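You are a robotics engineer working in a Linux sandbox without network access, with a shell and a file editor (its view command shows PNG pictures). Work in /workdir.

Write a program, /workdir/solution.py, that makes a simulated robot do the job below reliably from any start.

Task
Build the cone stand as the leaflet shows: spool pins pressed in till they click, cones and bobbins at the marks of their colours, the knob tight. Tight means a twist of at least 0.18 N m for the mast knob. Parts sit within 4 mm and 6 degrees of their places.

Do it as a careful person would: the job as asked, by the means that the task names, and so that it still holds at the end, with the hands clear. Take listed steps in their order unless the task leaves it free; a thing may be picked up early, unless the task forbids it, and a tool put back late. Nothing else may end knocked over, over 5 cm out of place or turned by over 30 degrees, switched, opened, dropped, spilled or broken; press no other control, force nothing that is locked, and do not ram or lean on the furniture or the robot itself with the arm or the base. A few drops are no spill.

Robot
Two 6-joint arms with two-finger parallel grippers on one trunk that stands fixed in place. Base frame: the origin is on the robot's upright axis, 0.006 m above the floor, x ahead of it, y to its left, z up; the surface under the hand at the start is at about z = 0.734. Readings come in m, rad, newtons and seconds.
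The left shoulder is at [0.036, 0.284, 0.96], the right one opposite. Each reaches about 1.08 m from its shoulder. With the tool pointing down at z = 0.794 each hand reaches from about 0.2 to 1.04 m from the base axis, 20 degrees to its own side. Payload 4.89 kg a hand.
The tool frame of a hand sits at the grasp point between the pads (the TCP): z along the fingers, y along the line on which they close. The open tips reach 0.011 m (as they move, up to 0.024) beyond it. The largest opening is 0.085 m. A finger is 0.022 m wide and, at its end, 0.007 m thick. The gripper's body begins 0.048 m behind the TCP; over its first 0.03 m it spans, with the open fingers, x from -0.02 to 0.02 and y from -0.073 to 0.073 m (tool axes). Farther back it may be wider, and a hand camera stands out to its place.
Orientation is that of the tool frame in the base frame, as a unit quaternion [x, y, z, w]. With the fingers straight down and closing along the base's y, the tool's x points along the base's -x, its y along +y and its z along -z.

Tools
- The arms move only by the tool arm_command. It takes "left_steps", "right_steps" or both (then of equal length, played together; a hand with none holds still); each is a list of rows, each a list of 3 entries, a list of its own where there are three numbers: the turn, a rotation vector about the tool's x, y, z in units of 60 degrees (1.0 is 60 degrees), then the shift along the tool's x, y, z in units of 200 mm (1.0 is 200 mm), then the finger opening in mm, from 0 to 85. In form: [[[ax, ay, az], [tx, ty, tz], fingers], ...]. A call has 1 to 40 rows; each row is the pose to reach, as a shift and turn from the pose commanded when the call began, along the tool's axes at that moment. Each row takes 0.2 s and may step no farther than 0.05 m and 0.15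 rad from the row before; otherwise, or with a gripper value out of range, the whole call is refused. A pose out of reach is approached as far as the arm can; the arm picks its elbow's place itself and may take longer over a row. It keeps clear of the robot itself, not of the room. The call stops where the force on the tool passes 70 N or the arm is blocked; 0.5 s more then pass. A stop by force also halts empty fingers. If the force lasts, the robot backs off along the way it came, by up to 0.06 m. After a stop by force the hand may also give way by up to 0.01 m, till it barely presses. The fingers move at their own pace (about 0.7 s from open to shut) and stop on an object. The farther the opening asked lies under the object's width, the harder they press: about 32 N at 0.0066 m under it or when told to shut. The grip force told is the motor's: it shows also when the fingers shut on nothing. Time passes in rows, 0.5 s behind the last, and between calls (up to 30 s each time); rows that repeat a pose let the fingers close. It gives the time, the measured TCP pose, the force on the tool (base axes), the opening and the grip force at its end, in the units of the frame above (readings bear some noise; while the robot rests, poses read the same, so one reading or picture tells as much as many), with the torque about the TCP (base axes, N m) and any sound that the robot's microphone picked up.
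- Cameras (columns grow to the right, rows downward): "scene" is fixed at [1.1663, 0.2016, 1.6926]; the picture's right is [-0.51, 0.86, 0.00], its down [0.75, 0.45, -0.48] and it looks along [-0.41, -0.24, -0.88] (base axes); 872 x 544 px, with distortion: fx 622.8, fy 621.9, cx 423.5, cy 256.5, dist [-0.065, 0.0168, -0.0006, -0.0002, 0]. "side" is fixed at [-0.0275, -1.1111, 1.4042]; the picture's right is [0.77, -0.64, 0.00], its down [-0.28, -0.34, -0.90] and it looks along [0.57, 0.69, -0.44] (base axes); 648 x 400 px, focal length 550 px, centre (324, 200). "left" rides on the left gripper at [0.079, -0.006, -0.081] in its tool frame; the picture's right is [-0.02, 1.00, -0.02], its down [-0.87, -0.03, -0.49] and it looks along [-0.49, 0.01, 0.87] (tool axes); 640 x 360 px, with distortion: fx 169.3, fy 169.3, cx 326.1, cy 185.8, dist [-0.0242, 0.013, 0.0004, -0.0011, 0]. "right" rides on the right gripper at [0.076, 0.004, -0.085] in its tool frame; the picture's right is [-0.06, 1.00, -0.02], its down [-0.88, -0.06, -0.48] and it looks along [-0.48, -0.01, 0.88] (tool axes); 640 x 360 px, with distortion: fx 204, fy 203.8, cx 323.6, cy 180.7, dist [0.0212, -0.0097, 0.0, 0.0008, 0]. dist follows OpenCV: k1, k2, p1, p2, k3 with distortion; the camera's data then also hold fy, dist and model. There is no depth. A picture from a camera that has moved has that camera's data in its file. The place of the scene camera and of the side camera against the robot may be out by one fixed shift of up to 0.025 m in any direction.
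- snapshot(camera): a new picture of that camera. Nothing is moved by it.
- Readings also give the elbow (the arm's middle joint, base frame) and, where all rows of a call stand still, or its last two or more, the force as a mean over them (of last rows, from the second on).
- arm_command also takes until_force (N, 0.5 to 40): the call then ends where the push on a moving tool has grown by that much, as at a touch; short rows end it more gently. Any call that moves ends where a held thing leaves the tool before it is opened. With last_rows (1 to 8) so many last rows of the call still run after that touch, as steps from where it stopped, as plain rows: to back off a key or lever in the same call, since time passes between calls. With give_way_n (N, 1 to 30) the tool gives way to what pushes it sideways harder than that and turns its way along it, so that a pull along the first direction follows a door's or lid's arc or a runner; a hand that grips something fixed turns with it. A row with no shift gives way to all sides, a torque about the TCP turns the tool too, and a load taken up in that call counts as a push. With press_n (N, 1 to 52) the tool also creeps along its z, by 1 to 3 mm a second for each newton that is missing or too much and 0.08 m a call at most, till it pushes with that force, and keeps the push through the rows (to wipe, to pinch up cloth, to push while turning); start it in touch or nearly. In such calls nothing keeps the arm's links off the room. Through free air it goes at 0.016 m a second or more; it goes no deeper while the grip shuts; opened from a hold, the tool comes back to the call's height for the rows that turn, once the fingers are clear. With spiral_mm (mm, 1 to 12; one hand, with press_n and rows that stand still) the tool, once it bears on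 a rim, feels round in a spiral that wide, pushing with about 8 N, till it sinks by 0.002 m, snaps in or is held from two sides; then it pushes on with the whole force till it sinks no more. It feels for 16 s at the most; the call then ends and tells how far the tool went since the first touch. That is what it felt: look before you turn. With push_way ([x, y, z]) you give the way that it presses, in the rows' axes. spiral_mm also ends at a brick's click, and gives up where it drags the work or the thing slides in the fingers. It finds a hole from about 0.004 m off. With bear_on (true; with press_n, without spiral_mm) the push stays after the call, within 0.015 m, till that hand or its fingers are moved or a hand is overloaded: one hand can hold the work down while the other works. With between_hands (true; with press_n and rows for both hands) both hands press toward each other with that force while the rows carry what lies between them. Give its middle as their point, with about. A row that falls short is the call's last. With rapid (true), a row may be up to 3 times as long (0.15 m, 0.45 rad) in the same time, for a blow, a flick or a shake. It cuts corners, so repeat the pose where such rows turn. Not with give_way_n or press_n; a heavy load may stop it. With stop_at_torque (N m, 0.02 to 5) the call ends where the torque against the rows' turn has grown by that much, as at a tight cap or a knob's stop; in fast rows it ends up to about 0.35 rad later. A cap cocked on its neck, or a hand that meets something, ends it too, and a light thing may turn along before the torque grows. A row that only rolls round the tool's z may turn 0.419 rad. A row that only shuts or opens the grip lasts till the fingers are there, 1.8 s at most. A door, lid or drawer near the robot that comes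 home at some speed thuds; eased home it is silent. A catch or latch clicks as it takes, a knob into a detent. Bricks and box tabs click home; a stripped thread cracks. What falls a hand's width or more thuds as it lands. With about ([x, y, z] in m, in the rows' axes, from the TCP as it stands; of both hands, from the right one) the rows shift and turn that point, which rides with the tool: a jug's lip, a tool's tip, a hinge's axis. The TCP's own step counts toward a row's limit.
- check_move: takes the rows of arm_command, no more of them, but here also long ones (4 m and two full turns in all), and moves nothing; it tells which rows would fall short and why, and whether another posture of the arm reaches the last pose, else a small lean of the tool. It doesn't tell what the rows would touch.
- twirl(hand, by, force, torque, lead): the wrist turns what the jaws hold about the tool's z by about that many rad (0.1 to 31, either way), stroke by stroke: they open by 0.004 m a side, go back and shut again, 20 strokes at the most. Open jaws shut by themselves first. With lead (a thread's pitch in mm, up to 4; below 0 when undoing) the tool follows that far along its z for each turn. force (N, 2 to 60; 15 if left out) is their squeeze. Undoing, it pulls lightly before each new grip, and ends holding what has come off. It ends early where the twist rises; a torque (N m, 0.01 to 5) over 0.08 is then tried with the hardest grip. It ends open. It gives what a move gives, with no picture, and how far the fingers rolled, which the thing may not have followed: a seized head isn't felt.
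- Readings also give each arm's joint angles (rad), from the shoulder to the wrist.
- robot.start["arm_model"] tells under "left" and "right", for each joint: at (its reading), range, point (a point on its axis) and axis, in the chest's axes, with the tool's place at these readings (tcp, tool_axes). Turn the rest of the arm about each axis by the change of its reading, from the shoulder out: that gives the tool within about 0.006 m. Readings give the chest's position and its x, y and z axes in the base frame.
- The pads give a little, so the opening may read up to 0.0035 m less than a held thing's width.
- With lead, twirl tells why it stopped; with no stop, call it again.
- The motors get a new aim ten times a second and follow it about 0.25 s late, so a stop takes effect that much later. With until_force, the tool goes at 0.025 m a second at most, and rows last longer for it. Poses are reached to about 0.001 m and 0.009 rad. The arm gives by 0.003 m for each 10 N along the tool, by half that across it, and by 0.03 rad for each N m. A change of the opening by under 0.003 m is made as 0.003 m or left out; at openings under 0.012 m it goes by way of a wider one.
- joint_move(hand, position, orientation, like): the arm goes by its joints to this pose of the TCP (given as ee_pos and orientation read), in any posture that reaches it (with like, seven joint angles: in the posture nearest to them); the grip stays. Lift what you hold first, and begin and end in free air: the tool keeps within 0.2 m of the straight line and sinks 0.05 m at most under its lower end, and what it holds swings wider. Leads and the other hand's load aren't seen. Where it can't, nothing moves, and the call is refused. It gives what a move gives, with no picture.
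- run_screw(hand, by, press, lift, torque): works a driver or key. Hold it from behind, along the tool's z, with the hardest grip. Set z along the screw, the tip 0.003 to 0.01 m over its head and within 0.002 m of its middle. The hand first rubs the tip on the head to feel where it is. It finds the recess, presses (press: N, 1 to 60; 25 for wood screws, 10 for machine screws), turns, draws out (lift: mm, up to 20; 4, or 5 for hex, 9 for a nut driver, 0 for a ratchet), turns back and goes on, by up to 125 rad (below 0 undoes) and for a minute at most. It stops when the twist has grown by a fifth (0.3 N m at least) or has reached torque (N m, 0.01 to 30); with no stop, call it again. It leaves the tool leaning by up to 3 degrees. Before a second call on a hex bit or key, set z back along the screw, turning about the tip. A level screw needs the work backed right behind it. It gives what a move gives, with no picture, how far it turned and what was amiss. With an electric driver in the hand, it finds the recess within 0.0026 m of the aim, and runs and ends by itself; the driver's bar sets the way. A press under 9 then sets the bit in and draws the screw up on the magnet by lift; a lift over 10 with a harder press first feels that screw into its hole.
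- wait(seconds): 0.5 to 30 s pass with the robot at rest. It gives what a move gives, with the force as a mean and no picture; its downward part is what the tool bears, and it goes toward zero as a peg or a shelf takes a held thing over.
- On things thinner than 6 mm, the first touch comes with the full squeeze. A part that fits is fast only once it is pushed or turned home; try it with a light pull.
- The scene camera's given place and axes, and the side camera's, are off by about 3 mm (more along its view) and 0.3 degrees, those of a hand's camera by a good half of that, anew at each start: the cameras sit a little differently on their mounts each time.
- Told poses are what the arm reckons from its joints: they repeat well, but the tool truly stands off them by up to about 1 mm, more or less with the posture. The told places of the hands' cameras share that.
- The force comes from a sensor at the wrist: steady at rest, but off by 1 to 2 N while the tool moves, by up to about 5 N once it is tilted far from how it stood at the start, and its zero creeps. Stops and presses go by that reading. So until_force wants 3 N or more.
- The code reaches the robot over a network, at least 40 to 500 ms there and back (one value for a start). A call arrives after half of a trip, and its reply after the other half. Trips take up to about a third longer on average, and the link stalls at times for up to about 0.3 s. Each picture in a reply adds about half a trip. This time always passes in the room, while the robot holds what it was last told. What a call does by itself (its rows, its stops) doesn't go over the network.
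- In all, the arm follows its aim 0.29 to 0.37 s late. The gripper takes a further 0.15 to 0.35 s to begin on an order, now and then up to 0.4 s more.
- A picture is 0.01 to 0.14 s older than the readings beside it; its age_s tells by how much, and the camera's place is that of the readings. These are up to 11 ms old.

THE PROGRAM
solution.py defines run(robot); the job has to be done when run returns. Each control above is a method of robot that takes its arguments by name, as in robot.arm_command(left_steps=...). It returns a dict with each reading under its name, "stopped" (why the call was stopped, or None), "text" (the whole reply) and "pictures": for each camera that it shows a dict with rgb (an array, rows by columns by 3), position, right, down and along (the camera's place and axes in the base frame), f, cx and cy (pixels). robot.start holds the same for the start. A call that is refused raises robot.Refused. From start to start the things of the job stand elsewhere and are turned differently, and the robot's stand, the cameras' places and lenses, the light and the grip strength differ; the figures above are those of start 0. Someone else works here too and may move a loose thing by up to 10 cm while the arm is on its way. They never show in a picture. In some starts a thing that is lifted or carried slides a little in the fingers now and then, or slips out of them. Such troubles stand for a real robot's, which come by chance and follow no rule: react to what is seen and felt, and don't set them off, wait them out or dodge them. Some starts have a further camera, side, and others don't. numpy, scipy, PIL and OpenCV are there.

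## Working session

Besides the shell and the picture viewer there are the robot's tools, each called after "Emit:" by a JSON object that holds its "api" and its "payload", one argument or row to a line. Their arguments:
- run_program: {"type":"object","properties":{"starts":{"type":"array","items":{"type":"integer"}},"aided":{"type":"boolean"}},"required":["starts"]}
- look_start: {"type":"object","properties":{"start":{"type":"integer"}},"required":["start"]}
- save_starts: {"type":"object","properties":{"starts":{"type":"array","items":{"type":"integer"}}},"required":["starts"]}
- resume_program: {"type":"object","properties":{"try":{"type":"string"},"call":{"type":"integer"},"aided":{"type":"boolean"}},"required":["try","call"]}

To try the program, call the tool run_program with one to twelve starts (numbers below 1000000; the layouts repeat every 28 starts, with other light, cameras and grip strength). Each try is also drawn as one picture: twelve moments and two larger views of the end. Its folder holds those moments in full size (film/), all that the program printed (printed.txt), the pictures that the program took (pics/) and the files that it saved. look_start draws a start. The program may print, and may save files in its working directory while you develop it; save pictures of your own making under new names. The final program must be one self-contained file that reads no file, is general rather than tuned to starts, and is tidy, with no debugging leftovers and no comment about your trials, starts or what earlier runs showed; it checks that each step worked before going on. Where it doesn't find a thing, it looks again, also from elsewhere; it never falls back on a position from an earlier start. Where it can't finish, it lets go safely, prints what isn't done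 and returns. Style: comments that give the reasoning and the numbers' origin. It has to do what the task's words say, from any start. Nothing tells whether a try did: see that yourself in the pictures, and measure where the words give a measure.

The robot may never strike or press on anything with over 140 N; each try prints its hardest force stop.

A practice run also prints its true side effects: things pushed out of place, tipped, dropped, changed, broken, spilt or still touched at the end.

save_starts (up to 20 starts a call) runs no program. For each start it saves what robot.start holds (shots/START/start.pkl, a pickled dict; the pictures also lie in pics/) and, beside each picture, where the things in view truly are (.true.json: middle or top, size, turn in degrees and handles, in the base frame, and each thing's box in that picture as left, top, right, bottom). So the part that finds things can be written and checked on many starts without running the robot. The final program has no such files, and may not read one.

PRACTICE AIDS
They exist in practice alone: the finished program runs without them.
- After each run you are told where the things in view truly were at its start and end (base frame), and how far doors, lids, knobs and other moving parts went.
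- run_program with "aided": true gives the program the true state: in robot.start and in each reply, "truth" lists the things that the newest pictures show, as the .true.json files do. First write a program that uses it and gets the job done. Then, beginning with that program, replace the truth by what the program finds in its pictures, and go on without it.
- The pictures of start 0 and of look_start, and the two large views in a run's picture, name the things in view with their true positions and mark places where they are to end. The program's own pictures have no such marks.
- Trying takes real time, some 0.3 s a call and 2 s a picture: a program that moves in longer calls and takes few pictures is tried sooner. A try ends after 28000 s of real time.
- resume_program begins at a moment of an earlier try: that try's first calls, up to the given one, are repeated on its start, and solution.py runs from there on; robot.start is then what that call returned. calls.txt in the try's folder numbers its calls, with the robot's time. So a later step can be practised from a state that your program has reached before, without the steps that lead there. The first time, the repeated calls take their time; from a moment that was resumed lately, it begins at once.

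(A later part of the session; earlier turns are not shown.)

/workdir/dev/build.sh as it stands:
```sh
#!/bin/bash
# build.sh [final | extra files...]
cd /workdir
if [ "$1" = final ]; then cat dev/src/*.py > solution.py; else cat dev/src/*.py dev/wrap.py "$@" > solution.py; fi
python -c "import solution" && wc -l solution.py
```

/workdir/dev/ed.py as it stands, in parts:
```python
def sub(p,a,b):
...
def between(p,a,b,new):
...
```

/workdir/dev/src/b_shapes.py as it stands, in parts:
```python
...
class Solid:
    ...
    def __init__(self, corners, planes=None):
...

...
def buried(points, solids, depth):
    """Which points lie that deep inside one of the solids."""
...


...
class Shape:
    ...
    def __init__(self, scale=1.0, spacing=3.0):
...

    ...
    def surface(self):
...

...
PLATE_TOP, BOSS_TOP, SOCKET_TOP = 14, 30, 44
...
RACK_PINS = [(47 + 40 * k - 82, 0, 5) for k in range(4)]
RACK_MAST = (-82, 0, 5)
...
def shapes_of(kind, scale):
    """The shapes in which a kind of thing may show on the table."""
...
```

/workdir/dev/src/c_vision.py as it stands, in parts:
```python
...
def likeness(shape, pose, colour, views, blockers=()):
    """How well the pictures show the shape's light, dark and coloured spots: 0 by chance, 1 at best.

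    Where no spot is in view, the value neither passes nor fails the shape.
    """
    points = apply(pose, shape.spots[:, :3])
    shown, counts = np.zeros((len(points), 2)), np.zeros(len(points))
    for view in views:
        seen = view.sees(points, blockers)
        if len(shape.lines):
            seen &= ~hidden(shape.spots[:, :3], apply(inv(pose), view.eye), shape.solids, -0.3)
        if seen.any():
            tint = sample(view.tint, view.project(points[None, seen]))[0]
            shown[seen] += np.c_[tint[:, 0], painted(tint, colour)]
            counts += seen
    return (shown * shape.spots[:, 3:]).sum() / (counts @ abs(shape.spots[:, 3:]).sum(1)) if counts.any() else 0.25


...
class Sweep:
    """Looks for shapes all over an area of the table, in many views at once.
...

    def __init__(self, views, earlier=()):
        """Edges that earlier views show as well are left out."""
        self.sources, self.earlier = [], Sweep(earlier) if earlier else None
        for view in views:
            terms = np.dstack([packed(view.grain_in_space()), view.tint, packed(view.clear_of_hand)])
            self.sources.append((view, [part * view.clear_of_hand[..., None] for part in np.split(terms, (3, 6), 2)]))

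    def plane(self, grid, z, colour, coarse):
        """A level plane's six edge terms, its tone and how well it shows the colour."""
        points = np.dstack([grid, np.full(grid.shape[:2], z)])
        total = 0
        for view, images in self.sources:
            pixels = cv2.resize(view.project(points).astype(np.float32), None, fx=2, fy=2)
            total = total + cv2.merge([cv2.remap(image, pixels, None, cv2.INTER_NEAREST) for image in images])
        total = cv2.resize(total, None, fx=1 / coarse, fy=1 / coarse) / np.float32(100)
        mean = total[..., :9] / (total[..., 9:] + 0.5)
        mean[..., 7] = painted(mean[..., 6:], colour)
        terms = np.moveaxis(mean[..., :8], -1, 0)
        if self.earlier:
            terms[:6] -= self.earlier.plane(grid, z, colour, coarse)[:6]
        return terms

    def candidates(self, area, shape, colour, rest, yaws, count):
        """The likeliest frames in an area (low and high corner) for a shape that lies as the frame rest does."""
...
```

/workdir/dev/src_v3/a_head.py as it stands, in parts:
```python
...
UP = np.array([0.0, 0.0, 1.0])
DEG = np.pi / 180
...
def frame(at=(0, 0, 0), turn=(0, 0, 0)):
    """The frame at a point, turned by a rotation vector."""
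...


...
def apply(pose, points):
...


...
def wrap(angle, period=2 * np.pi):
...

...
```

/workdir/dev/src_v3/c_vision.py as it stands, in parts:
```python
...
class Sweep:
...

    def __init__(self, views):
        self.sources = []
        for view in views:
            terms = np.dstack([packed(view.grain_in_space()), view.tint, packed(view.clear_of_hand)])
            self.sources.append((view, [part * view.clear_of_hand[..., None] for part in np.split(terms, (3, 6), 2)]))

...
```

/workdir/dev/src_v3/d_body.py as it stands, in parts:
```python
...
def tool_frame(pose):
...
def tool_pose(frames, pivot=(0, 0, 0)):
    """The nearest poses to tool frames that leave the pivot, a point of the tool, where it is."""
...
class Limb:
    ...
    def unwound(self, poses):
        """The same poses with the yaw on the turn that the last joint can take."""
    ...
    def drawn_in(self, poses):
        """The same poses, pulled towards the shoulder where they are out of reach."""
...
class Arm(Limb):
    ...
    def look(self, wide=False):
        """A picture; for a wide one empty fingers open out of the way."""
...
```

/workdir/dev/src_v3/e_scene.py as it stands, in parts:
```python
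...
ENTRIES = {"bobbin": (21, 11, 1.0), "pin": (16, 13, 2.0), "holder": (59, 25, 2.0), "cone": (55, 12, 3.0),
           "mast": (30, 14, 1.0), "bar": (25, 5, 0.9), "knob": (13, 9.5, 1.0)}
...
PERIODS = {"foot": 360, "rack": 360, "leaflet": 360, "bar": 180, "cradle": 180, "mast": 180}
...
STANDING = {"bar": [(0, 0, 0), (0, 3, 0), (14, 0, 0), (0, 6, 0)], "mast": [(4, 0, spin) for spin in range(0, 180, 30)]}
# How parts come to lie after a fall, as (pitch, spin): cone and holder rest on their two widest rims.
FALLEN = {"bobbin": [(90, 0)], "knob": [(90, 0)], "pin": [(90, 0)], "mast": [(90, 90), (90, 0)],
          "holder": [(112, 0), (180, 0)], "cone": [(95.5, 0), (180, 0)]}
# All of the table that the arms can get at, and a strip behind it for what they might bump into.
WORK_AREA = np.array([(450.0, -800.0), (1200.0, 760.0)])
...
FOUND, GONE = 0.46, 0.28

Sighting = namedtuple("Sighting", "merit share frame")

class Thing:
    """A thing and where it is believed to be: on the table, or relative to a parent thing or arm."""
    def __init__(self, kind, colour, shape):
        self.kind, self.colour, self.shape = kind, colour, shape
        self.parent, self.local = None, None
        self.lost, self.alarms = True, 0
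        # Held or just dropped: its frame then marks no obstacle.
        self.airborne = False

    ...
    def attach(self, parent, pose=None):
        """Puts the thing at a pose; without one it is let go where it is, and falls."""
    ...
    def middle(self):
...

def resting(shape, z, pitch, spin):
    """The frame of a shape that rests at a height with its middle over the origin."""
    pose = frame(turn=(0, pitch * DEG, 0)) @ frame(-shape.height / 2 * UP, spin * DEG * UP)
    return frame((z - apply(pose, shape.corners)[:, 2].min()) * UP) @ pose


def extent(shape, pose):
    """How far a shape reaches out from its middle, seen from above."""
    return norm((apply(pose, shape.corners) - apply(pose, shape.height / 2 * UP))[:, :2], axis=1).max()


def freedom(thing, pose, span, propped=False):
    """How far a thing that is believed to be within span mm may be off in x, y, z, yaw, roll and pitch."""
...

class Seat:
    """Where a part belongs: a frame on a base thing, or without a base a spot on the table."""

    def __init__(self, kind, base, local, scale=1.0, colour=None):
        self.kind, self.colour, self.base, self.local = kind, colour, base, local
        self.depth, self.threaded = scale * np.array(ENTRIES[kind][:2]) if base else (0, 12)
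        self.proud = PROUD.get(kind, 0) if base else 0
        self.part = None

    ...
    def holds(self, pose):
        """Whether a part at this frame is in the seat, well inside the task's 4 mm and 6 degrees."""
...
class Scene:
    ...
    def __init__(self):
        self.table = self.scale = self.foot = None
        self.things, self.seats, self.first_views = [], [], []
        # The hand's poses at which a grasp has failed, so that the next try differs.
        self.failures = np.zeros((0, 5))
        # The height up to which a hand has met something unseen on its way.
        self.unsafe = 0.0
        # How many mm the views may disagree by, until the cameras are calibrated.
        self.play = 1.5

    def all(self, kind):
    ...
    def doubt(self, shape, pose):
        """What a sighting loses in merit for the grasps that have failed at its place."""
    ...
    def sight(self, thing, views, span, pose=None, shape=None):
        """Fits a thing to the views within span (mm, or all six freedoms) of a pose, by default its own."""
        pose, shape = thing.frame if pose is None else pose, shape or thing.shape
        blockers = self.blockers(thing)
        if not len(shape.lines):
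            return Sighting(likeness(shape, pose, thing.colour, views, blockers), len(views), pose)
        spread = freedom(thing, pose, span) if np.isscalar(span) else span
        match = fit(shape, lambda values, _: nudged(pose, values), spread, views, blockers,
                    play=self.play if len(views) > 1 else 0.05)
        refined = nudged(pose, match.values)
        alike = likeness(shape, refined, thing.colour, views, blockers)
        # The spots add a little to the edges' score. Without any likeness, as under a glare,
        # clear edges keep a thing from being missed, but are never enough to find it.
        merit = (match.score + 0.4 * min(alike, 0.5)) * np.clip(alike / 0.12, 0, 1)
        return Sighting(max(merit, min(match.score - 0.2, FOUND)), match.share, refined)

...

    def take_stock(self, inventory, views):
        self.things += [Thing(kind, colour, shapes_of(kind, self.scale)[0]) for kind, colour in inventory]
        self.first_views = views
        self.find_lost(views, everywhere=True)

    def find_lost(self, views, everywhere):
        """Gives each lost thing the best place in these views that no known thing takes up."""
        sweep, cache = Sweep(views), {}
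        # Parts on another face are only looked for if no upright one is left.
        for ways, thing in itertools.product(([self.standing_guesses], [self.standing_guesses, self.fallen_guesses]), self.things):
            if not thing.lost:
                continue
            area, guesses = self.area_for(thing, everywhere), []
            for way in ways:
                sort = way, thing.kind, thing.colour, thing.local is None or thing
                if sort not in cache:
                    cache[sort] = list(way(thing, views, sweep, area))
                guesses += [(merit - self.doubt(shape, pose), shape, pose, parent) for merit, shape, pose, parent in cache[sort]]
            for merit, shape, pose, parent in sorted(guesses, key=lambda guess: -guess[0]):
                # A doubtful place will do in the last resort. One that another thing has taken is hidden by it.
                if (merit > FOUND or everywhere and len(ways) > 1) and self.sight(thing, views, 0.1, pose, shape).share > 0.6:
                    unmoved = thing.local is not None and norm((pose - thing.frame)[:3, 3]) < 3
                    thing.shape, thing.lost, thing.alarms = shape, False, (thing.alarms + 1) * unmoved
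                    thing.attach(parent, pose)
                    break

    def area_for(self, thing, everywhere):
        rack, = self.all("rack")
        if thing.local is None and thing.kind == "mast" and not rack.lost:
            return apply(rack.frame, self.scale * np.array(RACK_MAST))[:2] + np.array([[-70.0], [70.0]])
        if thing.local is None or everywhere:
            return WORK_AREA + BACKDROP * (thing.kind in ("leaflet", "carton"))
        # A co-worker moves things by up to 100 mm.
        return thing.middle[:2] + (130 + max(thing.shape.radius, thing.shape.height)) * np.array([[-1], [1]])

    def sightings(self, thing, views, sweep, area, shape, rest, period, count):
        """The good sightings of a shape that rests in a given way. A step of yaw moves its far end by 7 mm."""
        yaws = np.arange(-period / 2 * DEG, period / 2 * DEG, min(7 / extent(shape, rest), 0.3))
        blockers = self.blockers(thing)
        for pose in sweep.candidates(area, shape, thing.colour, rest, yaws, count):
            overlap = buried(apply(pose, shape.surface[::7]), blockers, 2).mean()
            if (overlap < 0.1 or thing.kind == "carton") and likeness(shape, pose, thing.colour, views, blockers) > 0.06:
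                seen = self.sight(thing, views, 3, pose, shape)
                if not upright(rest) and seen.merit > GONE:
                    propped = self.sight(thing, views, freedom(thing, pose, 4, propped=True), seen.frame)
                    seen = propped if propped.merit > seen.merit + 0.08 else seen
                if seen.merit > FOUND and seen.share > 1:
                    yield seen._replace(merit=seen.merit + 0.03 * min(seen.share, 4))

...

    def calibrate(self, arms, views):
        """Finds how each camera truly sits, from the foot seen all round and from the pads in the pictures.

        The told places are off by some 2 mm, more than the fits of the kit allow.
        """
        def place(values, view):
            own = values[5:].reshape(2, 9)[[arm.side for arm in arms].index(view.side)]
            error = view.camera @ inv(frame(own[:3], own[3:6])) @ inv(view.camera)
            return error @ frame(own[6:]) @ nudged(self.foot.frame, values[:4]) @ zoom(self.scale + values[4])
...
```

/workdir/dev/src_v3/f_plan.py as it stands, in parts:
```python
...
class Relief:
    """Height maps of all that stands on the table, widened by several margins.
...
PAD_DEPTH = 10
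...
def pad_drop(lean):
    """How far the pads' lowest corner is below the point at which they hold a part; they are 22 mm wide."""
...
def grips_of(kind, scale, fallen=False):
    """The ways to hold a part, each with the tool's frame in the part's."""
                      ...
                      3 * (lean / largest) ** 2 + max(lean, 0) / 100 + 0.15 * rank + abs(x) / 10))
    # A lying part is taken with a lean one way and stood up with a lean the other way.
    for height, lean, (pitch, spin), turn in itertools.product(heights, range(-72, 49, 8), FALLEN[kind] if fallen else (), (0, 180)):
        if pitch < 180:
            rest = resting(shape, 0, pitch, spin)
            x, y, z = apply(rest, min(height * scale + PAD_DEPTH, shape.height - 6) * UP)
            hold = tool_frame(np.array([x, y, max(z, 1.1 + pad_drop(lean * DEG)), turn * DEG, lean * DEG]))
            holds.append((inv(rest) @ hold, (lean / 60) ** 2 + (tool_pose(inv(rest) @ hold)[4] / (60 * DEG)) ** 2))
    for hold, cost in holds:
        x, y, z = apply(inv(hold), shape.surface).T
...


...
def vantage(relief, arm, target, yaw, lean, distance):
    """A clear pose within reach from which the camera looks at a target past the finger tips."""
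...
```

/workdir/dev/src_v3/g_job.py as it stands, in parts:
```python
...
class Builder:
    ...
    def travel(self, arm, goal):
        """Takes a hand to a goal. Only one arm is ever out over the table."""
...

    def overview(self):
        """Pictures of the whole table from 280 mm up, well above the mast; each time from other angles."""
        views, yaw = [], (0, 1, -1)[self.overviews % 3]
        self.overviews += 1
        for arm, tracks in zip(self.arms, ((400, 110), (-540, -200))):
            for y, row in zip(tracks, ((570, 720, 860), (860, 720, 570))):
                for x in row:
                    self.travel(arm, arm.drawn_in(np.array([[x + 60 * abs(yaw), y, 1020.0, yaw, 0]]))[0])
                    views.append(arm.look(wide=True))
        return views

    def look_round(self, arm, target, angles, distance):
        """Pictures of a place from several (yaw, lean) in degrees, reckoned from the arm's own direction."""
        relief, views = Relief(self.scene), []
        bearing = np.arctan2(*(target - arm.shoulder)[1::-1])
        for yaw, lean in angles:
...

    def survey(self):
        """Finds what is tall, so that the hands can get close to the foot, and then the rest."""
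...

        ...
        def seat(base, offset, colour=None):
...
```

```bash
cd /workdir && cat /tmp/fg.py; echo ------; cat dev/lib.py; echo -----; cat dev/wrap.py; echo ----; cat dev/x_drop.py; echo ---; cat dev/ed.py; echo ---; cat dev/mksurvey.py
```

```text
exec(open('/workdir/dev/lib.py').read())
from multiprocessing import Pool
C=pickle.load(open('/tmp/drops.pkl','rb'))
FALLEN['bar']=[(90,90),(180,0)]
def rests(S,t):
    for a in [(0,0)]+FALLEN[t.kind]:
        flat=resting(t.shape,0,*a);span=np.ptp(apply(flat,t.shape.corners),axis=0)[:2];ax=np.eye(3)[span.argmin() if np.ptp(span)>1 else 1]
        for lift,rise in ((0,0),(14,0),(27,0),(0,15),(0,-15),(14,15),(14,-15)):
            if rise and span.max()<40: continue
            if rise<0 and (t.kind in('pin','bar') or a[0]%180==0): continue
            P=frame(turn=ax*rise/(.75*span.max()))@flat
            yield frame((S.table+lift*S.scale-apply(P,t.shape.corners)[:,2].min())*UP)@P,(360 if a[0]%180 or rise else PERIODS.get(t.kind,1))
def go(i):
    c=C[i];r,B,t=drop_scene(c);S=B.scene;V=[view_at(r,B,n) for n in c['close']];W=[view_at(r,B,n) for n in c['extra']];t0=time.process_time()
    near=[k for k,w in enumerate(S.first_views) if w.sees(np.r_[t.middle[:2],S.table][None])[0]];near=sorted(near,key=lambda k:norm(S.first_views[k].eye-t.middle))[:7]
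    W0=[S.first_views[k] for k in near];W=[W[k] for k in near] if W else []
    sw=Sweep(V+W,W0);area=S.area_for(t,False);bl=S.blockers(t);out=[];n=0;tsw=0
    for rest,period in rests(S,t):
        yaws=np.arange(-period/2*DEG,period/2*DEG,min(7/extent(t.shape,rest),.3));a=time.process_time();cs=sw.candidates(area,t.shape,t.colour,rest,yaws,8);tsw+=time.process_time()-a
        for k,P in enumerate(cs):
            pts=apply(P,t.shape.surface[::3])
            if buried(pts,bl,3).mean()>.1 or not (pts[:,2].min()<S.table+8 or buried(pts-5*UP,bl,-3).any()) or likeness(t.shape,P,t.colour,V+W,bl)<.06: continue
            x=S.sight(t,V+W,freedom(t,P,3,True),P);n+=1
            if x.merit>.3:
                x=max(x,S.sight(t,V+W,freedom(t,P,3,True),x.frame),key=lambda x:x.merit)
                if x.share>1:
                    e=norm(apply(x.frame,t.shape.height/2*UP)-1e3*np.array(c['truth']['centre'])) if c['truth'] else -1
                    out.append((x.merit,S.sight(t,W0,.5,x.frame).merit,e,tilt(x.frame)/DEG,k))
    out.sort(key=lambda o:o[1]-o[0]);f=lambda o:'%.2f-%.2f e%.0f t%.0f #%d'%o
    if not out: return '%d none'%i
    oth=[o for o in out if abs(o[2]-out[0][2])>12][:1] if c['truth'] else out[1:2]
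    return '%d %s t%s: %s | %s | n%d cpu %.0f/%.0f'%(i,t.kind,c['truth'] and c['truth']['tilt'],f(out[0]),' '.join(map(f,oth)),n,tsw,time.process_time()-t0)
I=[i for k in sys.argv[1:] for i,c in enumerate(C) if c['kind']==k and (c['extra'] or (c['truth'] and c['truth']['tilt']%180>3 and k!='pin'))]
with Pool(2) as p:
    for x in p.imap(go,I): print(x,flush=True)
------
import sys,glob,pickle,time
sys.path.insert(0,'/workdir/dev')
for _f in sorted(glob.glob('/workdir/dev/src/*.py')): exec(compile(open(_f).read(),_f,'exec'))
from mont import mont
np.set_printoptions(precision=2,suppress=True,linewidth=170)
def rawview(p,side=None):
    C=np.eye(4);C[:3,:3]=Rotation.from_matrix(np.array([p['right'],p['down'],p['along']]).T).as_matrix();C[:3,3]=np.array(p['position'])*1e3
    return View(p,C,side)
def overlay(v,items,size=None,gamma=.7,pad=12,blockers=()):
    U=[Trace(sh,lambda x,vv:T,np.zeros(1),v,blockers).pixels for sh,T in items]
    im=(255*(v.rgb[:,:,::-1]/255)**gamma).astype(np.uint8);A=np.vstack(U) if U else np.zeros((0,2))
    if size and len(A): lo=A.min(0)-pad;hi=A.max(0)+pad;k=min(np.array(size)/(hi-lo));lo=(lo+hi)/2-np.array(size)/2/k
    else: lo=np.zeros(2);k=size[0]/v.size[0] if size else 1;size=size or tuple(v.size)
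    im=cv2.warpAffine(im,np.array([[k,0,-k*lo[0]],[0,k,-k*lo[1]]]),tuple(int(a) for a in size),flags=cv2.INTER_CUBIC)
    for u in (A-lo)*k:
        x,y=int(round(u[0])),int(round(u[1]))
        if k>1.5: cv2.circle(im,(x,y),1,(0,255,255),-1)
        elif 0<=x<size[0] and 0<=y<size[1]: im[y,x]=(0,0,255)
    return im
def old(s,tags=('survey',)):
    P=pickle.load(open(f'/workdir/runs/006_start{s}/pics.pkl','rb'));V=[];T=[]
    for tag,cam,p,o,tr in P:
        if tag in tags and cam!='scene':
            V.append(View(p,told_camera(p),cam,[x.moved(told_tool(o,cam)) for x in finger_solids(o[cam+'_gripper_width']*1e3)]))
        if tag=='survey':
            for t in tr:
                if not any(u['name']==t['name'] and norm(np.array(u['centre'])-t['centre'])<.003 for u in T): T.append(t)
    return V,T
NAMES=dict(foot='foot',bar='bar',pin='pin',holder='holder',cone='thread cone',mast='mast',bobbin='bobbin')
def terr(t,T):
    d=[norm(t.middle[:2]-1e3*np.array(u['centre'][:2])) for u in T if NAMES.get(t.kind,'?') in u['name']]
    return min(d) if d else -1
def report(S,V,T):
    out=[]
    for t in S.things:
        if t.lost: out.append(f'{t}:LOST');continue
        b=S.blockers(t);sc=fit(t.shape,lambda x,v:nudged(t.frame,x),(.01,.01),V,b,0).score if len(t.shape.lines) else 0
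        out.append('%s %d/%d:%.0f'%(t.kind[:3],sc*100,100*likeness(t.shape,t.frame,t.colour,V,b),terr(t,T)))
    return ' '.join(out).replace('/100','').replace(':-1','')
import os,re
class Done(BaseException): pass
class Replay:
    """Plays back a recorded try."""
    class Refused(Exception): pass
    def __init__(s,d):
        s.d=d=glob.glob(f'/workdir/runs/{d}')[0];R=pickle.load(open(d+'/rec.pkl','rb'));s.start=R['start'];s.rec=R['rec'];s.states=R['states'];s.i=0
        files=[f for f in sorted(glob.glob(d+'/pics/*.png'),key=lambda f:int(os.path.basename(f).split('_')[0])) if not os.path.basename(f).startswith('000')]
        s.files=dict(zip([r[0] for r in s.rec if r[1]=='snapshot'],files))
    def reply(s,i):
        n,name,kw,o=s.rec[i]
        if name=='snapshot':
            o={**o,'pictures':{c:{**p,'rgb':cv2.imread(s.files[n])[:,:,::-1].copy()} for c,p in o['pictures'].items()}}
        return o
    def __getattr__(s,name):
        def call(**kw):
            if s.i>=len(s.rec): raise Done()
            if name=='snapshot':
                while s.i<len(s.rec) and s.rec[s.i][1]!=name: s.i+=1
                if s.i>=len(s.rec): raise Done()
            elif s.rec[s.i][1]=='snapshot':
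                j=s.i
                while s.rec[j][1]=='snapshot': j-=1
                return s.reply(j)
            s.i+=1;return s.reply(s.i-1)
        return call
_w=open('/workdir/dev/wrap.py').read();exec(_w[_w.index('def _state'):_w.index('_STATES = {}')])
def state_at(r,n,after=False):
    """Builder restored from the state saved just before (or after) call n."""
    ks=sorted(r.states);k=min([k for k in ks if k>=n] or ks[-1:]) if after else max([k for k in ks if k<=n] or ks[:1])
    B=Builder(r);_restore(B,copy.deepcopy(r.states[k]));return B
def view_at(r,B,n):
    i=[x[0] for x in r.rec].index(n);side=r.rec[i][2]['camera'];arm=[a for a in B.arms if a.side==side][0]
    arm.reading=[x[3] for x in r.rec[:i] if x[1]!='snapshot'][-1];r.i=i;return arm.look()
def grid(ims,c,out='/workdir/v/m.png'):
    ims=list(ims)
    while len(ims)%c: ims.append(0*ims[0])
    cv2.imwrite(out,np.vstack([np.hstack(ims[i:i+c]) for i in range(0,len(ims),c)]))
def first_truth(r,upto=30):
    T=[]
    for n,name,kw,o in r.rec[:upto]:
        for t in o.get('truth') or []:
            if not any(u['name']==t['name'] and norm(np.array(u['centre'])-t['centre'])<.003 for u in T): T.append(t)
    return T
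def drop_cases(pattern):
    """(run, call of the slip, kind, truth or None, extra overview calls, close calls)"""
    out=[]
    for d in sorted(glob.glob('/workdir/runs/'+pattern)):
        d=os.path.basename(d);L=open(f'/workdir/runs/{d}/log.txt').read();r=Replay(d)
        for m in re.finditer(r'\[(\d+) \d+s\] SETBACK the (.*) slipped.*\n(.*)',L):
            n=int(m[1]);kind=m[2].split()[-1];ns=[k for k in r.files if k>n];extra=ns[:12] if 'EXTRA' in m[3] else [];close=ns[len(extra):len(extra)+3]
            k=max(k for k in r.states if k<n);sel=lambda i:[u for u in r.rec[i][3].get('truth') or [] if NAMES.get(kind,'?') in u['name']]
            new=[u for u in sel(close[0]-1) if all(norm(np.array(u['centre'])-w['centre'])>.0015 for w in sel(k-1))] if close else []
            later=[u for u in sel(close[-1]-1)] if new else []
            drift=min(norm(np.array(u['centre'])-new[0]['centre']) for u in later)*1e3 if new else 0
            out.append(dict(run=d,n=n,name=m[2],kind=kind,truth=new[0] if new else None,extra=extra,close=close,state=k,drift=drift))
    return out
def drop_scene(c):
    """Builder as it was right after the slip."""
    r=Replay(c['run']);B=state_at(r,c['state']);S=B.scene;kw,o=r.rec[c['n']-1][2:];sd='left' if 'left_steps' in kw else 'right'
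    g=[x[3] for x in r.rec[c['state']:c['n']] if x[1]!='snapshot' and x[3][sd+'_grasp_force']>10][0]
    part=min([t for t in S.loose() if str(t)==c['name']],key=lambda t:norm(t.middle[:2]-1e3*np.array(g[sd+'_ee_pos'][:2])))
    part.attach(None,told_tool(o,sd)@inv(told_tool(g,sd))@part.frame);part.airborne=part.lost=True
    S.first_views=[view_at(r,B,n) for n in sorted(r.files)[:12]]
    return r,B,part
-----


# ======== development wrapper (not part of the final program)
import pickle, time, os, traceback, resource
np.set_printoptions(precision=2, suppress=True, linewidth=200)
_LOG = None; _N = [0]; _REC = []; _T = [0.0]; _TRUTH = [[]]
def _log(*a):
    if _LOG: print('[%d %.0fs]' % (_N[0], _T[0]), *a, file=_LOG, flush=True)
class _Robot:
    def __init__(s, r): s.r = r; s.start = r.start; s.Refused = r.Refused
    def __getattr__(s, name):
        def call(**kw):
            _N[0] += 1; o = getattr(s.r, name)(**kw); _T[0] = o.get('time_s', _T[0]); _TRUTH[0] = o.get('truth') or _TRUTH[0]
            _REC.append((_N[0], name, kw, {**o, 'pictures': {c: {k: v for k, v in p.items() if k != 'rgb'} for c, p in o['pictures'].items()}}))
            opt = {k: v for k, v in kw.items() if 'steps' not in k}
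            if name != 'snapshot' and (opt or o['stopped'] or o.get('heard')):
                sd = 'left' if 'left_steps' in kw else 'right'
                _log('  cmd', opt, (o['stopped'] or '-')[-110:][:45], o.get('heard') or '', 'z', o[sd + '_ee_pos'][2], 'F', o[sd + '_force'], 'Tz', o[sd + '_torque'][2], 'w', o[sd + '_gripper_width'])
            return o
        return call
_NAMES = dict(foot='foot', bar='bar', pin='pin', holder='holder', cone='thread cone', mast='mast', bobbin='bobbin', knob='knob')
def _terr(t, pose=None):
    m = apply(t.frame if pose is None else pose, t.shape.height / 2 * UP)
    d = [(m - 1e3 * np.array(u['centre']), u['tilt']) for u in _TRUTH[0] if _NAMES.get(t.kind, '?') in u['name']]
    if not d: return ''
    e, tl = min(d, key=lambda e: norm(e[0])); return 'ERR %s tilt %s' % (e.round(1), tl)
def _hook(cls, name, after=None, before=None):
    f = getattr(cls, name)
    def g(*a, **k):
        c = before(*a, **k) if before else None
        r = f(*a, **k)
        if after: after(r, c, *a, **k)
        return r
    setattr(cls, name, staticmethod(g) if isinstance(vars(cls).get(name), staticmethod) else g)
_fit = fit; _FITS = []
def fit(*a, **k):
    m = _fit(*a, **k); _FITS.append(m); del _FITS[:-6]; return m
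_SEEN = []
def _ms(m): return '%s s%.2f sh%.2f' % (m.values, m.score, m.share)
_hook(Scene, 'sight', lambda r, c, s, t, *a, **k: _SEEN.append((t, r, None if t.local is None else r.frame[:3, 3] - t.frame[:3, 3])))
def _clear(*a, **k): _SEEN.clear()
_hook(Scene, 'refresh', lambda r, c, s, v: _log('  refresh', *['%s %d/%d/%.1f' % (t.kind[:3], 100 * x.merit, 100 * x.share, norm(d)) for t, x, d in _SEEN if x.share > .2], 'foot', _terr(s.foot), *['MISSED %s' % t for t in s.things if t.lost and t.local is not None]), _clear)
def _all(r, c, s, *a, **k): _log('things', *['%s %s;' % (t, 'LOST' if t.lost else _terr(t)[4:] or t.frame[:3, 3].round()) for t in s.things if c is None or t in c], 'cpu %.0f' % time.process_time())
_hook(Scene, 'find_lost', _all, lambda s, *a, **k: [t for t in s.things if t.lost])
def _cal(r, c, s, arms, v):
    _log('CAL table %.1f scale %.4f' % (s.table, s.scale), *[(a.camera_error[:3, 3], 1e3 * Rotation.from_matrix(a.camera_error[:3, :3]).as_rotvec(), a.pad_error[:3, 3]) for a in arms]); _all(r, None, s)
_hook(Scene, 'calibrate', _cal)
def _state(b):
    T = b.scene.things; ix = lambda t: T.index(t) if t in T else None
    return dict(scene={k: v for k, v in vars(b.scene).items() if k not in ('things', 'foot', 'seats', 'first_views')},
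        b={k: v for k, v in vars(b).items() if k not in ('arms', 'scene', 'planner', 'move')}, ground=b.planner.ground,
        things=[{**vars(t), 'parent': ix(t.parent), 'shape': shapes_of(t.kind, b.scene.scale).index(t.shape)} for t in T],
        seats=[{**vars(s), 'base': ix(s.base), 'part': ix(s.part)} for s in b.scene.seats],
        arms=[dict(pad_error=a.pad_error, camera_error=a.camera_error, opening=a.opening, reading={**a.reading, 'pictures': {}}) for a in b.arms])
def _restore(b, d):
    vars(b.scene).update(d['scene']); vars(b).update(d['b']); T = b.scene.things = [Thing.__new__(Thing) for _ in d['things']]; b.scene.foot = T[0]; g = lambda i: None if i is None else T[i]
    for t, e in zip(T, d['things']): vars(t).update({'alarms': 0, 'airborne': False, **e}, parent=g(e['parent']), shape=shapes_of(e['kind'], b.scene.scale)[e['shape']])
    b.scene.seats = [Seat.__new__(Seat) for _ in d['seats']]
    for s, e in zip(b.scene.seats, d['seats']): vars(s).update(e, base=g(e['base']), part=g(e['part']))
    for a, e in zip(b.arms, d['arms']): vars(a).update(e)
    b.planner = Planner.__new__(Planner); vars(b.planner).update(scene=b.scene, arms=b.arms, ground=d.get('ground'))
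_STATES = {}
_B = [None]
_hook(Builder, '__init__', lambda r, c, b, *a: _B.__setitem__(0, b))
def _keep(*a, **k):
    if not any(arm.held for arm in _B[0].arms): _STATES[_N[0]] = copy.deepcopy(_state(_B[0]))
def _mv(m, *a):
    if m: _log('MOVE %s %s cost %.1f yaw %.0f lean %.0f grip %s -> %s %s cpu %.0f' % (m.arm.side, m.part, m.cost, m.pose[3] / DEG, m.pose[4] / DEG, m.grip.frame[:3, 3].round(), m.seat.base, m.seat.frame()[:3, 3].round(), time.process_time()))
_hook(Planner, 'choose', _mv, _keep)
_hook(Planner, 'foot_move', _mv, _keep)
_hook(Builder, 'tighten', lambda r, *a: _log('TIGHT', r), _keep)
_hook(Builder, 'pick', lambda r, c, b, m: _log('  picked w %.1f of %.1f merit %.2f' % (m.arm.width, m.grip.width, _SEEN[-1][1].merit), _terr(m.part, _SEEN[-1][1].frame)))
_hook(Builder, 'check_grip', lambda r, c, b, a, v: _log('  grip', *map(_ms, _FITS[-2:]), _terr(a.held)))
_hook(Builder, 'thread_in', lambda r, c, a, s, aim: _log('  THREAD %s calls %d gap %.1f' % (s.kind, _N[0] - c, a.pose[2] - aim(0)[2])), lambda *a: _N[0])
_hook(Builder, 'sound_pin', lambda r, c, a, rim: _log('  SOUND', (a.held.local - c)[:3, 3]), lambda a, rim: a.held.local.copy())
_hook(Builder, 'press_pin', lambda r, c, b, s: _log('  THUMB ok'), lambda b, s: _log('  THUMB', _terr(s.part)))
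_TW = []
_hook(Twister, 'gauge', lambda r, c, t: _log('GAUGE', t.arm.side, t.stroke[0], t.stroke[-1], t.idle(np.linspace(t.first, t.last, 6))))
_hook(Twister, 'twist', lambda r, c, t: _TW.append(('o' if t.arm.opening else '') + '%d' % round(100 * r)))
_hook(Twister, 'turn', lambda r, c, t: _TW.append('(%.1f)|' % (t.first - t.arm.pose[3])))
_hook(Twister, 'run_down', lambda r, c, t: (_log('TWISTS', *_TW), _TW.clear()))
_hook(Builder, 'confirm', lambda r, c, b, s, v: _log('  confirm', s.part, *['m%.2f sh%.2f %s t%.1f' % (x.merit, x.share, d, tilt(x.frame) / DEG) for t, x, d in _SEEN], _terr(s.part)), _clear)
_init = Setback.__init__
Setback.__init__ = lambda s, *a: (_init(s, *a), _log('SETBACK', *a))[0]
_run = run
def run(robot):
    global _LOG
    _LOG = open('log.txt', 'w'); t0 = time.time(); _log(os.getcwd(), os.cpu_count(), os.path.exists('/workdir/dev'))
    try: _run(_Robot(robot))
    except Exception: print(traceback.format_exc()[-900:]); _log(traceback.format_exc())
    finally:
        _log('END cpu %.0f real %.0f rss %d' % (time.process_time(), time.time() - t0, resource.getrusage(0).ru_maxrss / 1e3))
        pickle.dump(dict(start=robot.start, rec=_REC, states=_STATES), open('rec.pkl', 'wb'))
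----

_P = dict(bobbin=.7, pin=.6, holder=.35, cone=.25, mast=.8, bar=.9, knob=.9)
_DROPPED = []; _DICE = []
_travel = Builder.travel
def _t(b, arm, goal):
    part = arm.held
    if not _DICE: _DICE.append(np.random.default_rng(int(abs(arm.mount).sum() * 1e6)))
    if part and part not in _DROPPED:
        _DROPPED.append(part)
        if _DICE[0].random() < _P[part.kind]:
            poses = route(Relief(b.scene), arm, goal); k = _DICE[0].integers(1, max(len(poses) - 2, 2))
            arm.move(poses[:k]); _log('DROP', part, 'row', k, len(poses), part.middle.round() - (0, 0, b.scene.table))
            arm.held = None; arm.opening = min(arm.grip.opening + 16, 85); arm.move([*poses[k:k + 3], poses[min(k + 2, len(poses) - 1)]]); arm.lift(40); arm.held = part
            try: arm.fingers(0)
            finally:
                if part.kind in ('pin', 'mast', 'bar') and not arm.held:
                    n, b.overviews = b.overviews, 0; _log('EXTRA begin'); b.overview(); b.overviews = n; _log('EXTRA end', _terr(part))
    return _travel(b, arm, goal)
Builder.travel = _t
_keep_at = Builder.keep_at
def _k(step, tries):
    b = _B[0]
    if getattr(step, '__name__', '') != 'advance': return _keep_at(step, tries)
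    bad = 0
    for _ in range(40):
        try:
            if step(): return
            bad = 0
        except Setback as e:
            bad += 3 if 'to be seen' in str(e) else 1
            if bad > 6 and not any(a.held for a in b.arms):
                bad = 0; S = b.scene; gone = [t for t in S.things if t.lost and t.kind in ENTRIES] or [b.move.part]
                _log('GIVEUP', *gone); print('GIVEUP', *gone)
                for t in gone:
                    if t.kind in ('mast', 'knob'): raise
                    S.things.remove(t)
                    for s in [s for s in S.seats if not s.part and s.takes(t)][:1]: S.seats.remove(s)
Builder.keep_at = staticmethod(_k)
Builder.tighten = lambda b: True
---
def sub(p,a,b):
    p='/workdir/dev/'+p;s=open(p).read();assert s.count(a)==1,(p,a,s.count(a));open(p,'w').write(s.replace(a,b))
def between(p,a,b,new):
    p='/workdir/dev/'+p;s=open(p).read();i=s.index(a);j=s.index(b,i) if b else len(s);open(p,'w').write(s[:i]+new+s[j:])
A,B,C,D,E,F,G=['src/'+n+'.py' for n in 'a_head b_shapes c_vision d_body e_scene f_plan g_job'.split()]
---
# replays the survey of recorded tries up to the calibration; saves views and scene to /tmp/sv/
exec(open('/workdir/dev/lib.py').read())
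from multiprocessing import Pool
os.makedirs('/tmp/sv',exist_ok=True)
def go(d):
    d=os.path.basename(d);r=Replay(d);B=Builder(r);S=B.scene
    ns=[x[0] for x in r.rec if x[1]=='snapshot'];first=min(r.states) if r.states else 999
    ns=[n for n in ns if n<=first];V=[view_at(r,B,n) for n in ns]
    wide=V[:12];close=[v for v in V[12:] if v.tool[2,3]<1010 or abs(v.tool[2,2])<.99][-10:]
    S.find_foot(wide);S.take_stock(TALL_THINGS,wide)
    err=''
    try: S.calibrate(B.arms,wide+close)
    except Setback as e: err=str(e)
    ag=[(t.agreement().mean(),t.share) for v in wide+close for t in [Trace(S.foot.shape,lambda x,_:S.foot.frame,np.zeros(1),v,S.blockers(S.foot))] if t.share>.5]
    S.take_stock(LOW_THINGS,wide);T=first_truth(r)
    for v in wide+close:
        for k in ('smooth','grain','tint','clear_of_hand'): v.__dict__.pop(k,None)
    pickle.dump((S,wide,close,T),open(f'/tmp/sv/{d}.pkl','wb'))
    return '%s n%d %s minag %.2f cpu %.0f %s'%(d,len(close),err,min(ag)[0],time.process_time(),' '.join('%s:%s'%(t,'LOST' if t.lost else '%.0f'%terr(t,T)) for t in S.things if t.lost or (terr(t,T)>2.5 and t.kind!='pin')))
if __name__=='__main__':
    ds=[d for g in sys.argv[1:] for d in sorted(glob.glob('/workdir/runs/'+g)) if os.path.exists(d+'/rec.pkl')]
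    with Pool(4,maxtasksperchild=1) as p:
        for x in p.imap(go,ds): print(x,flush=True)
```

```bash
cd /workdir && export OMP_NUM_THREADS=1 && sed -i 's/Pool(4,/Pool(2,/' dev/mksurvey.py && (nohup python dev/mksurvey.py '014_*' '013_*' > /tmp/sv.txt 2>&1 &) ; dev/build.sh; ls runs | tail -25; python - <<'E'
import pickle,collections
C=pickle.load(open('/tmp/drops.pkl','rb'))
print(len(C),collections.Counter(c['kind'] for c in C))
for k in ('pin','mast','bar','holder','bobbin','cone','knob'):
    print(k,[(i,c['truth'] and round(c['truth']['tilt']),c['truth'] and round(c['truth']['centre'][2]*1e3)) for i,c in enumerate(C) if c['kind']==k])
print(C[0])
E
```

```text
2226 solution.py
013_start70
013_start71
013_start72
014_start73
014_start74
014_start75
014_start76
014_start77
014_start78
014_start79
014_start80
014_start81
014_start82
014_start83
014_start94
015_start101
015_start103
015_start105
015_start107
015_start109
015_start110
015_start113
015_start115
015_start117
015_start119
71 Counter({'pin': 22, 'holder': 13, 'bobbin': 10, 'mast': 8, 'cone': 7, 'knob': 6, 'bar': 5})
pin [(1, 0, 806), (2, 0, 801), (3, None, None), (12, None, None), (18, 90, 735), (19, None, None), (22, None, None), (29, 106, 774), (30, 0, 784), (31, None, None), (39, 0, 800), (40, 90, 754), (41, 177, 788), (46, 69, 767), (50, 105, 776), (51, 103, 775), (52, None, None), (58, 1, 804), (61, 179, 792), (65, 90, 748), (66, 90, 735), (67, 90, 763)]
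mast [(7, 0, 833), (16, 90, 757), (20, 0, 838), (26, 95, 749), (37, 0, 842), (45, 0, 846), (48, 90, 742), (56, 90, 753)]
bar [(8, 90, 750), (38, 0, 752), (53, 175, 764), (62, 104, 758), (69, 173, 747)]
holder [(6, 0, 757), (14, 26, 762), (15, 112, 753), (24, 0, 755), (25, 5, 757), (33, 0, 764), (34, 112, 765), (42, 0, 753), (47, 22, 775), (54, 0, 780), (55, 0, 766), (59, 31, 769), (60, 5, 762)]
bobbin [(0, 180, 746), (10, None, None), (11, 0, 741), (17, 90, 741), (21, 0, 757), (27, 180, 752), (28, 0, 767), (49, 0, 769), (57, 90, 752), (64, 0, 737)]
cone [(4, None, None), (5, 0, 789), (35, 0, 797), (36, 94, 770), (43, 94, 759), (44, 94, 759), (68, 94, 753)]
knob [(9, None, None), (13, None, None), (23, None, None), (32, None, None), (63, None, None), (70, None, None)]
{'run': '015_start101', 'n': 76, 'name': 'purple bobbin', 'kind': 'bobbin', 'truth': {'name': 'wound bobbin', 'centre': [0.716, -0.095, 0.746], 'size': [0.02, 0.019, 0.012], 'yaw': 140.0, 'tilt': 180, 'foot_top_z': [0.74, 0.752]}, 'extra': [], 'close': [79, 81, 83], 'state': 64, 'drift': np.float64(0.0), 'pose': array([[-9.99995791e-01, -8.11800952e-05,  2.90014718e-03,
         7.15367494e+02],
       [-7.82679360e-05,  9.99999493e-01,  1.00424125e-03,
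        -9.47327965e+01],
       [-2.90022723e-03,  1.00401003e-03, -9.99995290e-01,
         7.52123711e+02],
       [ 0.00000000e+00,  0.00000000e+00,  0.00000000e+00,
         1.00000000e+00]])}
```

```bash
cd /workdir && cat /tmp/sv.txt; grep -n -A12 'DROP.*bobbin' runs/015_start117/log.txt | grep -v refresh | cut -c1-220 | head -50
```

```text
014_start73 n10  minag 0.52 cpu 87 
20:[71 204s] DROP pink bobbin row 2 9 [749.   36.   39.9]
21-[74 209s] SETBACK the pink bobbin slipped out of the fingers
22-[81 224s] things pink bobbin [ 0.1  0.8 -4.1] tilt 90; cpu 108
23-[81 224s] MOVE left pink bobbin cost 0.0 yaw -16 lean 0 grip [ 0.  0. 26.] -> foot [805.  77. 756.] cpu 109
25-[84 234s]   cmd {'until_force': 7} -  z 0.7692 F [0.4, 0.1, 0.5] Tz -0.01 w 0.0336
26-[87 239s] SETBACK the fingers shut to 12 mm on the pink bobbin, not to 20
27-[94 254s] things pink bobbin [ 1.2  1.4 -4.1] tilt 90; cpu 110
28-[94 254s] MOVE left pink bobbin cost 0.5 yaw 134 lean -12 grip [ 3.  0. 28.] -> foot [805.  77. 756.] cpu 110
30-[98 268s]   cmd {'until_force': 7} -  z 0.7706 F [0.8, 0.0, 0.9] Tz 0.01 w 0.034
31-[101 273s] SETBACK the fingers shut to 12 mm on the pink bobbin, not to 20
32-[109 292s] things pink bobbin [ 2.8  2.4 -4.1] tilt 90; cpu 111
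```

```bash
cd /workdir && cp -r dev/src dev/src_v4 && cat > /tmp/e6.py <<'E'
exec(open('/workdir/dev/ed.py').read())
between(C,'    def __init__(self, views, earlier=()):','        for view in views:\n            terms','''    def __init__(self, views):
        self.sources, self.earlier = [], None
''')
sub(C,'''    def plane(self, grid, z, colour, coarse):''','''    def since(self, views):
        """The same sweep without the edges that these earlier views show as well."""
        sweep = copy.copy(self)
        sweep.earlier = Sweep(views) if views else None
        return sweep

    def plane(self, grid, z, colour, coarse):''')
between(E,'# How parts come to lie after a fall','# All of the table','''# The other ways in which parts rest, as (pitch, spin, yaw): cone and holder lie on their two widest rims.
# The first way also serves for setting a part down between two grips; for that the bar stands on its end.
FALLEN = {"bobbin": [(90, 0)], "knob": [(90, 0)], "pin": [(90, 0)], "mast": [(90, 90), (90, 0)],
          "holder": [(112, 0), (180, 0)], "cone": [(95.5, 0), (180, 0)], "bar": [(90, 0), (90, 90, 90), (180, 0)]}
''')
sub(E,'''Sighting = namedtuple("Sighting", "merit share frame")''','''Sighting = namedtuple("Sighting", "merit share frame shape parent", defaults=[None])''')
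sub(E,'''        self.parent, self.local = None, None
''','''        self.parent = self.local = None
        # Its frame in the scene's earlier views.
        self.former = None
''')
between(E,'def resting(','def extent(','''def resting(shape, z, pitch, spin, yaw=0, slope=0.0):
    """The frame of a shape that rests at a height with its middle over the origin."""
    pose = frame(turn=(0, slope, 0)) @ frame(turn=yaw * DEG * UP) @ frame(turn=(0, pitch * DEG, 0))
    pose = pose @ frame(-shape.height / 2 * UP, spin * DEG * UP)
    return frame((z - apply(pose, shape.corners)[:, 2].min()) * UP) @ pose


''')
sub(E,'self.things, self.seats, self.first_views = [], [], []','self.things, self.seats, self.earlier_views = [], [], []')
sub(E,'len(views), pose)\n','len(views), pose, shape)\n')
sub(E,'match.share, refined)','match.share, refined, shape)')
between(E,'    def take_stock(','    def area_for(','''    def take_stock(self, inventory, views):
        self.things += [Thing(kind, colour, shapes_of(kind, self.scale)[0]) for kind, colour in inventory]
        self.find_lost(views, [], everywhere=True)

    def remember(self, views):
        """Keeps views of the whole table, against which a fallen part stands out later."""
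        self.earlier_views = views
        for thing in self.things:
            thing.former = thing.frame

    def find_lost(self, views, earlier, everywhere):
        """Gives each lost thing the best place in these views that no known thing takes up."""
        sweep = Sweep(views)
        for thing in self.things:
            if not thing.lost:
                continue
            area = self.area_for(thing, everywhere)
            # A place that another thing has taken is hidden by it.
            guesses = [seen for seen in self.standing_guesses(thing, views, sweep, area) if seen.share > 0.6]
            # At first sight a part is looked for on another face only if no upright one is left.
            if thing.kind in ENTRIES and (thing.local is not None or not guesses):
                guesses += self.fallen_guesses(thing, views, sweep.since(earlier), area)
            merits = [seen.merit - self.doubt(seen.shape, seen.frame) - self.staleness(thing, seen, earlier) for seen in guesses]
            # A doubtful place will do in the last resort.
            if max(merits, default=0) > (GONE if everywhere else FOUND):
                seen = guesses[np.argmax(merits)]
                unmoved = thing.local is not None and norm((seen.frame - thing.frame)[:3, 3]) < 3
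                thing.shape, thing.lost, thing.alarms = seen.shape, False, (thing.alarms + 1) * unmoved
                thing.attach(seen.parent, seen.frame)

    def staleness(self, thing, seen, earlier):
        """What a part's sighting loses in merit because its edges were there before it, on something else."""
        if not earlier or thing.kind not in ENTRIES or norm((seen.frame - thing.former)[:2, 3]) < 8:
            return 0
        return max(self.sight(thing, earlier, 0.5, seen.frame).merit - 0.15, 0)

''')
between(E,'    def sightings(','    def calibrate(','''    def candidates(self, thing, views, sweep, area, shape, rest, period):
        """Rough frames at which a shape may rest in a given way. A step of yaw moves its far end by 7 mm."""
        yaws = np.arange(-period / 2 * DEG, period / 2 * DEG, min(7 / extent(shape, rest), 0.3))
        blockers = self.blockers(thing)
        for pose in sweep.candidates(area, shape, thing.colour, rest, yaws, 12):
            overlap = buried(apply(pose, shape.surface[::3]), blockers, 3).mean()
            if (overlap < 0.1 or thing.kind == "carton") and likeness(shape, pose, thing.colour, views, blockers) > 0.06:
                yield pose

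    def standing_guesses(self, thing, views, sweep, area):
        """The sightings of a thing in the rack, at its last place, or as it may stand at the start."""
        rack, = self.all("rack")
        for slot in {"pin": RACK_PINS, "mast": [RACK_MAST]}.get(thing.kind, []) if not rack.lost else []:
            pose = rack.frame @ frame(self.scale * np.array(slot))
            if thing.local is None or norm((pose - thing.frame)[:2, 3]) < 8:
                # Bright metal hardly shows against the rack. A pin is taken to be in its hole till the
                # fingers miss it; the mast, which may also stand beside its socket, has to show faintly.
                seen = self.sight(thing, views, 0.7, pose)
                if thing.kind == "pin" or seen.merit > GONE:
                    yield seen._replace(merit=max(seen.merit + 0.2, FOUND + 0.05), parent=rack)
        if thing.local is not None and not thing.airborne:
            yield from convincing([self.sight(thing, views, 3)], 0.6)
        # A lone pin is too like the pegs and corners about it; it is only found by what has changed.
        for shape in shapes_of(thing.kind, self.scale) if thing.kind != "pin" else []:
            for lift, pitch, spin in STANDING.get(thing.kind, [(0, 0, 0)]):
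                # The leaflet faces the robot.
                period = 360 if pitch else {**PERIODS, "leaflet": 90, "mast": 1}.get(thing.kind, 1)
                poses = self.candidates(thing, views, sweep, area, shape, resting(shape, self.table + lift, pitch, spin), period)
                yield from convincing(self.sight(thing, views, 3, pose, shape) for pose in poses)

    def fallen_guesses(self, thing, views, sweep, area):
        """The sightings of a part that has fallen into a seat, or lies in any way on the table or on other things."""
        shape, blockers = thing.shape, self.blockers(thing)
        poses = [seat.frame(seat.proud) for seat in self.seats if seat.kind == thing.kind and not seat.part]
        poses = [pose for pose in poses if norm(pose[:2, 3] - thing.middle[:2]) < 15]
        # The steps in the scene are the foot's plate, 14 mm high, and the bosses and the rack, 13 mm more.
        for angles, (lift, rise) in itertools.product([(0, 0), *FALLEN[thing.kind]],
                                                      [*itertools.product((0, PLATE_TOP), (0, 15, -15)), (27, 0)]):
            length = np.ptp(apply(resting(shape, 0, *angles), shape.corners)[:, 0])
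            if length > 40 or not rise:
                rest = resting(shape, self.table + lift * self.scale, *angles, slope=rise / (0.75 * length))
                period = 360 if angles[0] % 180 or rise else PERIODS.get(thing.kind, 1)
                poses += [pose for pose in self.candidates(thing, views, sweep, area, shape, rest, period)
                          if not lift or buried(apply(pose, shape.surface) - 5 * UP, blockers, -3).any()]
        for pose in poses:
            level = propped = self.sight(thing, views, 3, pose)
            for _ in range(2):
                if propped.merit > 0.2:
                    propped = self.sight(thing, views, freedom(thing, pose, 3, propped=True), propped.frame)
            # A fit that is free to tilt gains up to 0.08 from that freedom alone.
            yield from convincing([level, propped._replace(merit=propped.merit - 0.08)], 1, FOUND - 0.12)

''')
sub(E,'''class Seat:''','''def convincing(sightings, share=1.0, merit=FOUND):
    """The sightings that pass these marks, with a little more merit the more views show them."""
    return [seen._replace(merit=seen.merit + 0.03 * min(seen.share, 4)) for seen in sightings
            if seen.merit > merit and seen.share > share]


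class Seat:''')
between(F,'    # A lying part is taken with a lean one way','    for hold, cost in holds:','''    # A lying part is taken with a lean one way and stood up with a lean the other way.
    rests = [resting(shape, 0, *angles) for angles in FALLEN[kind][kind == "bar":] if angles[0] < 180 or kind == "bar"] if fallen else []
    levels = {min(height * scale + PAD_DEPTH, shape.height - 6) for height in heights}
    for rest, level, lean, turn in itertools.product(rests, levels, range(-72, 49, 8), (0, 180)):
        x, y, z = apply(rest, level * UP)
        hold = tool_frame(np.array([x, y, max(z, 1.1 + pad_drop(lean * DEG)), turn * DEG, lean * DEG]))
        holds.append((inv(rest) @ hold, (lean / 60) ** 2 + (wrap(tool_pose(inv(rest) @ hold)[4], np.pi) / (60 * DEG)) ** 2))
''')
between(G,'    def overview(self):','    def look_round(','''    def overview(self):
        """Pictures of the whole table from 280 mm up, well above the mast; from other angles after a vain search."""
        views, yaw = [], (0, 1, -1)[self.vain_searches % 3]
        for arm, tracks in zip(self.arms, ((400, 110), (-540, -200))):
            for y, row in zip(tracks, ((570, 720, 860), (860, 720, 570))):
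                for x in row:
                    views.append(self.look_from(arm, arm.drawn_in(np.array([[x + 60 * abs(yaw), y, 1020.0, yaw, 0]]))[0]))
        return views

    def look_from(self, arm, pose):
        self.travel(arm, arm.unwound(pose))
        return arm.look(wide=True)

''')
between(G,'        relief, views = Relief(self.scene), []\n        bearing','    def survey(','''        relief, bearing = Relief(self.scene), np.arctan2(*(target - arm.shoulder)[1::-1])
        return [self.look_from(arm, vantage(relief, arm, target, bearing + yaw * DEG, lean * DEG, distance))
                for yaw, lean in angles]

''')
E
grep -n 'overviews\|first_views' dev/src/*.py dev/*.py | grep -v '^dev/src/e_'; cat /tmp/sv.txt
```

```text
dev/src/g_job.py:252:        self.overviews = self.jams = 0
dev/src/g_job.py:274:        views, yaw = [], (0, 1, -1)[self.overviews % 3]
dev/src/g_job.py:275:        self.overviews += 1
dev/lib.py:103:    S.first_views=[view_at(r,B,n) for n in sorted(r.files)[:12]]
dev/wrap.py:50:    return dict(scene={k: v for k, v in vars(b.scene).items() if k not in ('things', 'foot', 'seats', 'first_views')},
dev/x_drop.py:17:                    n, b.overviews = b.overviews, 0; _log('EXTRA begin'); b.overview(); b.overviews = n; _log('EXTRA end', _terr(part))
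014_start73 n10  minag 0.52 cpu 87 
014_start74 n10  minag 0.60 cpu 118 mast:LOST
```

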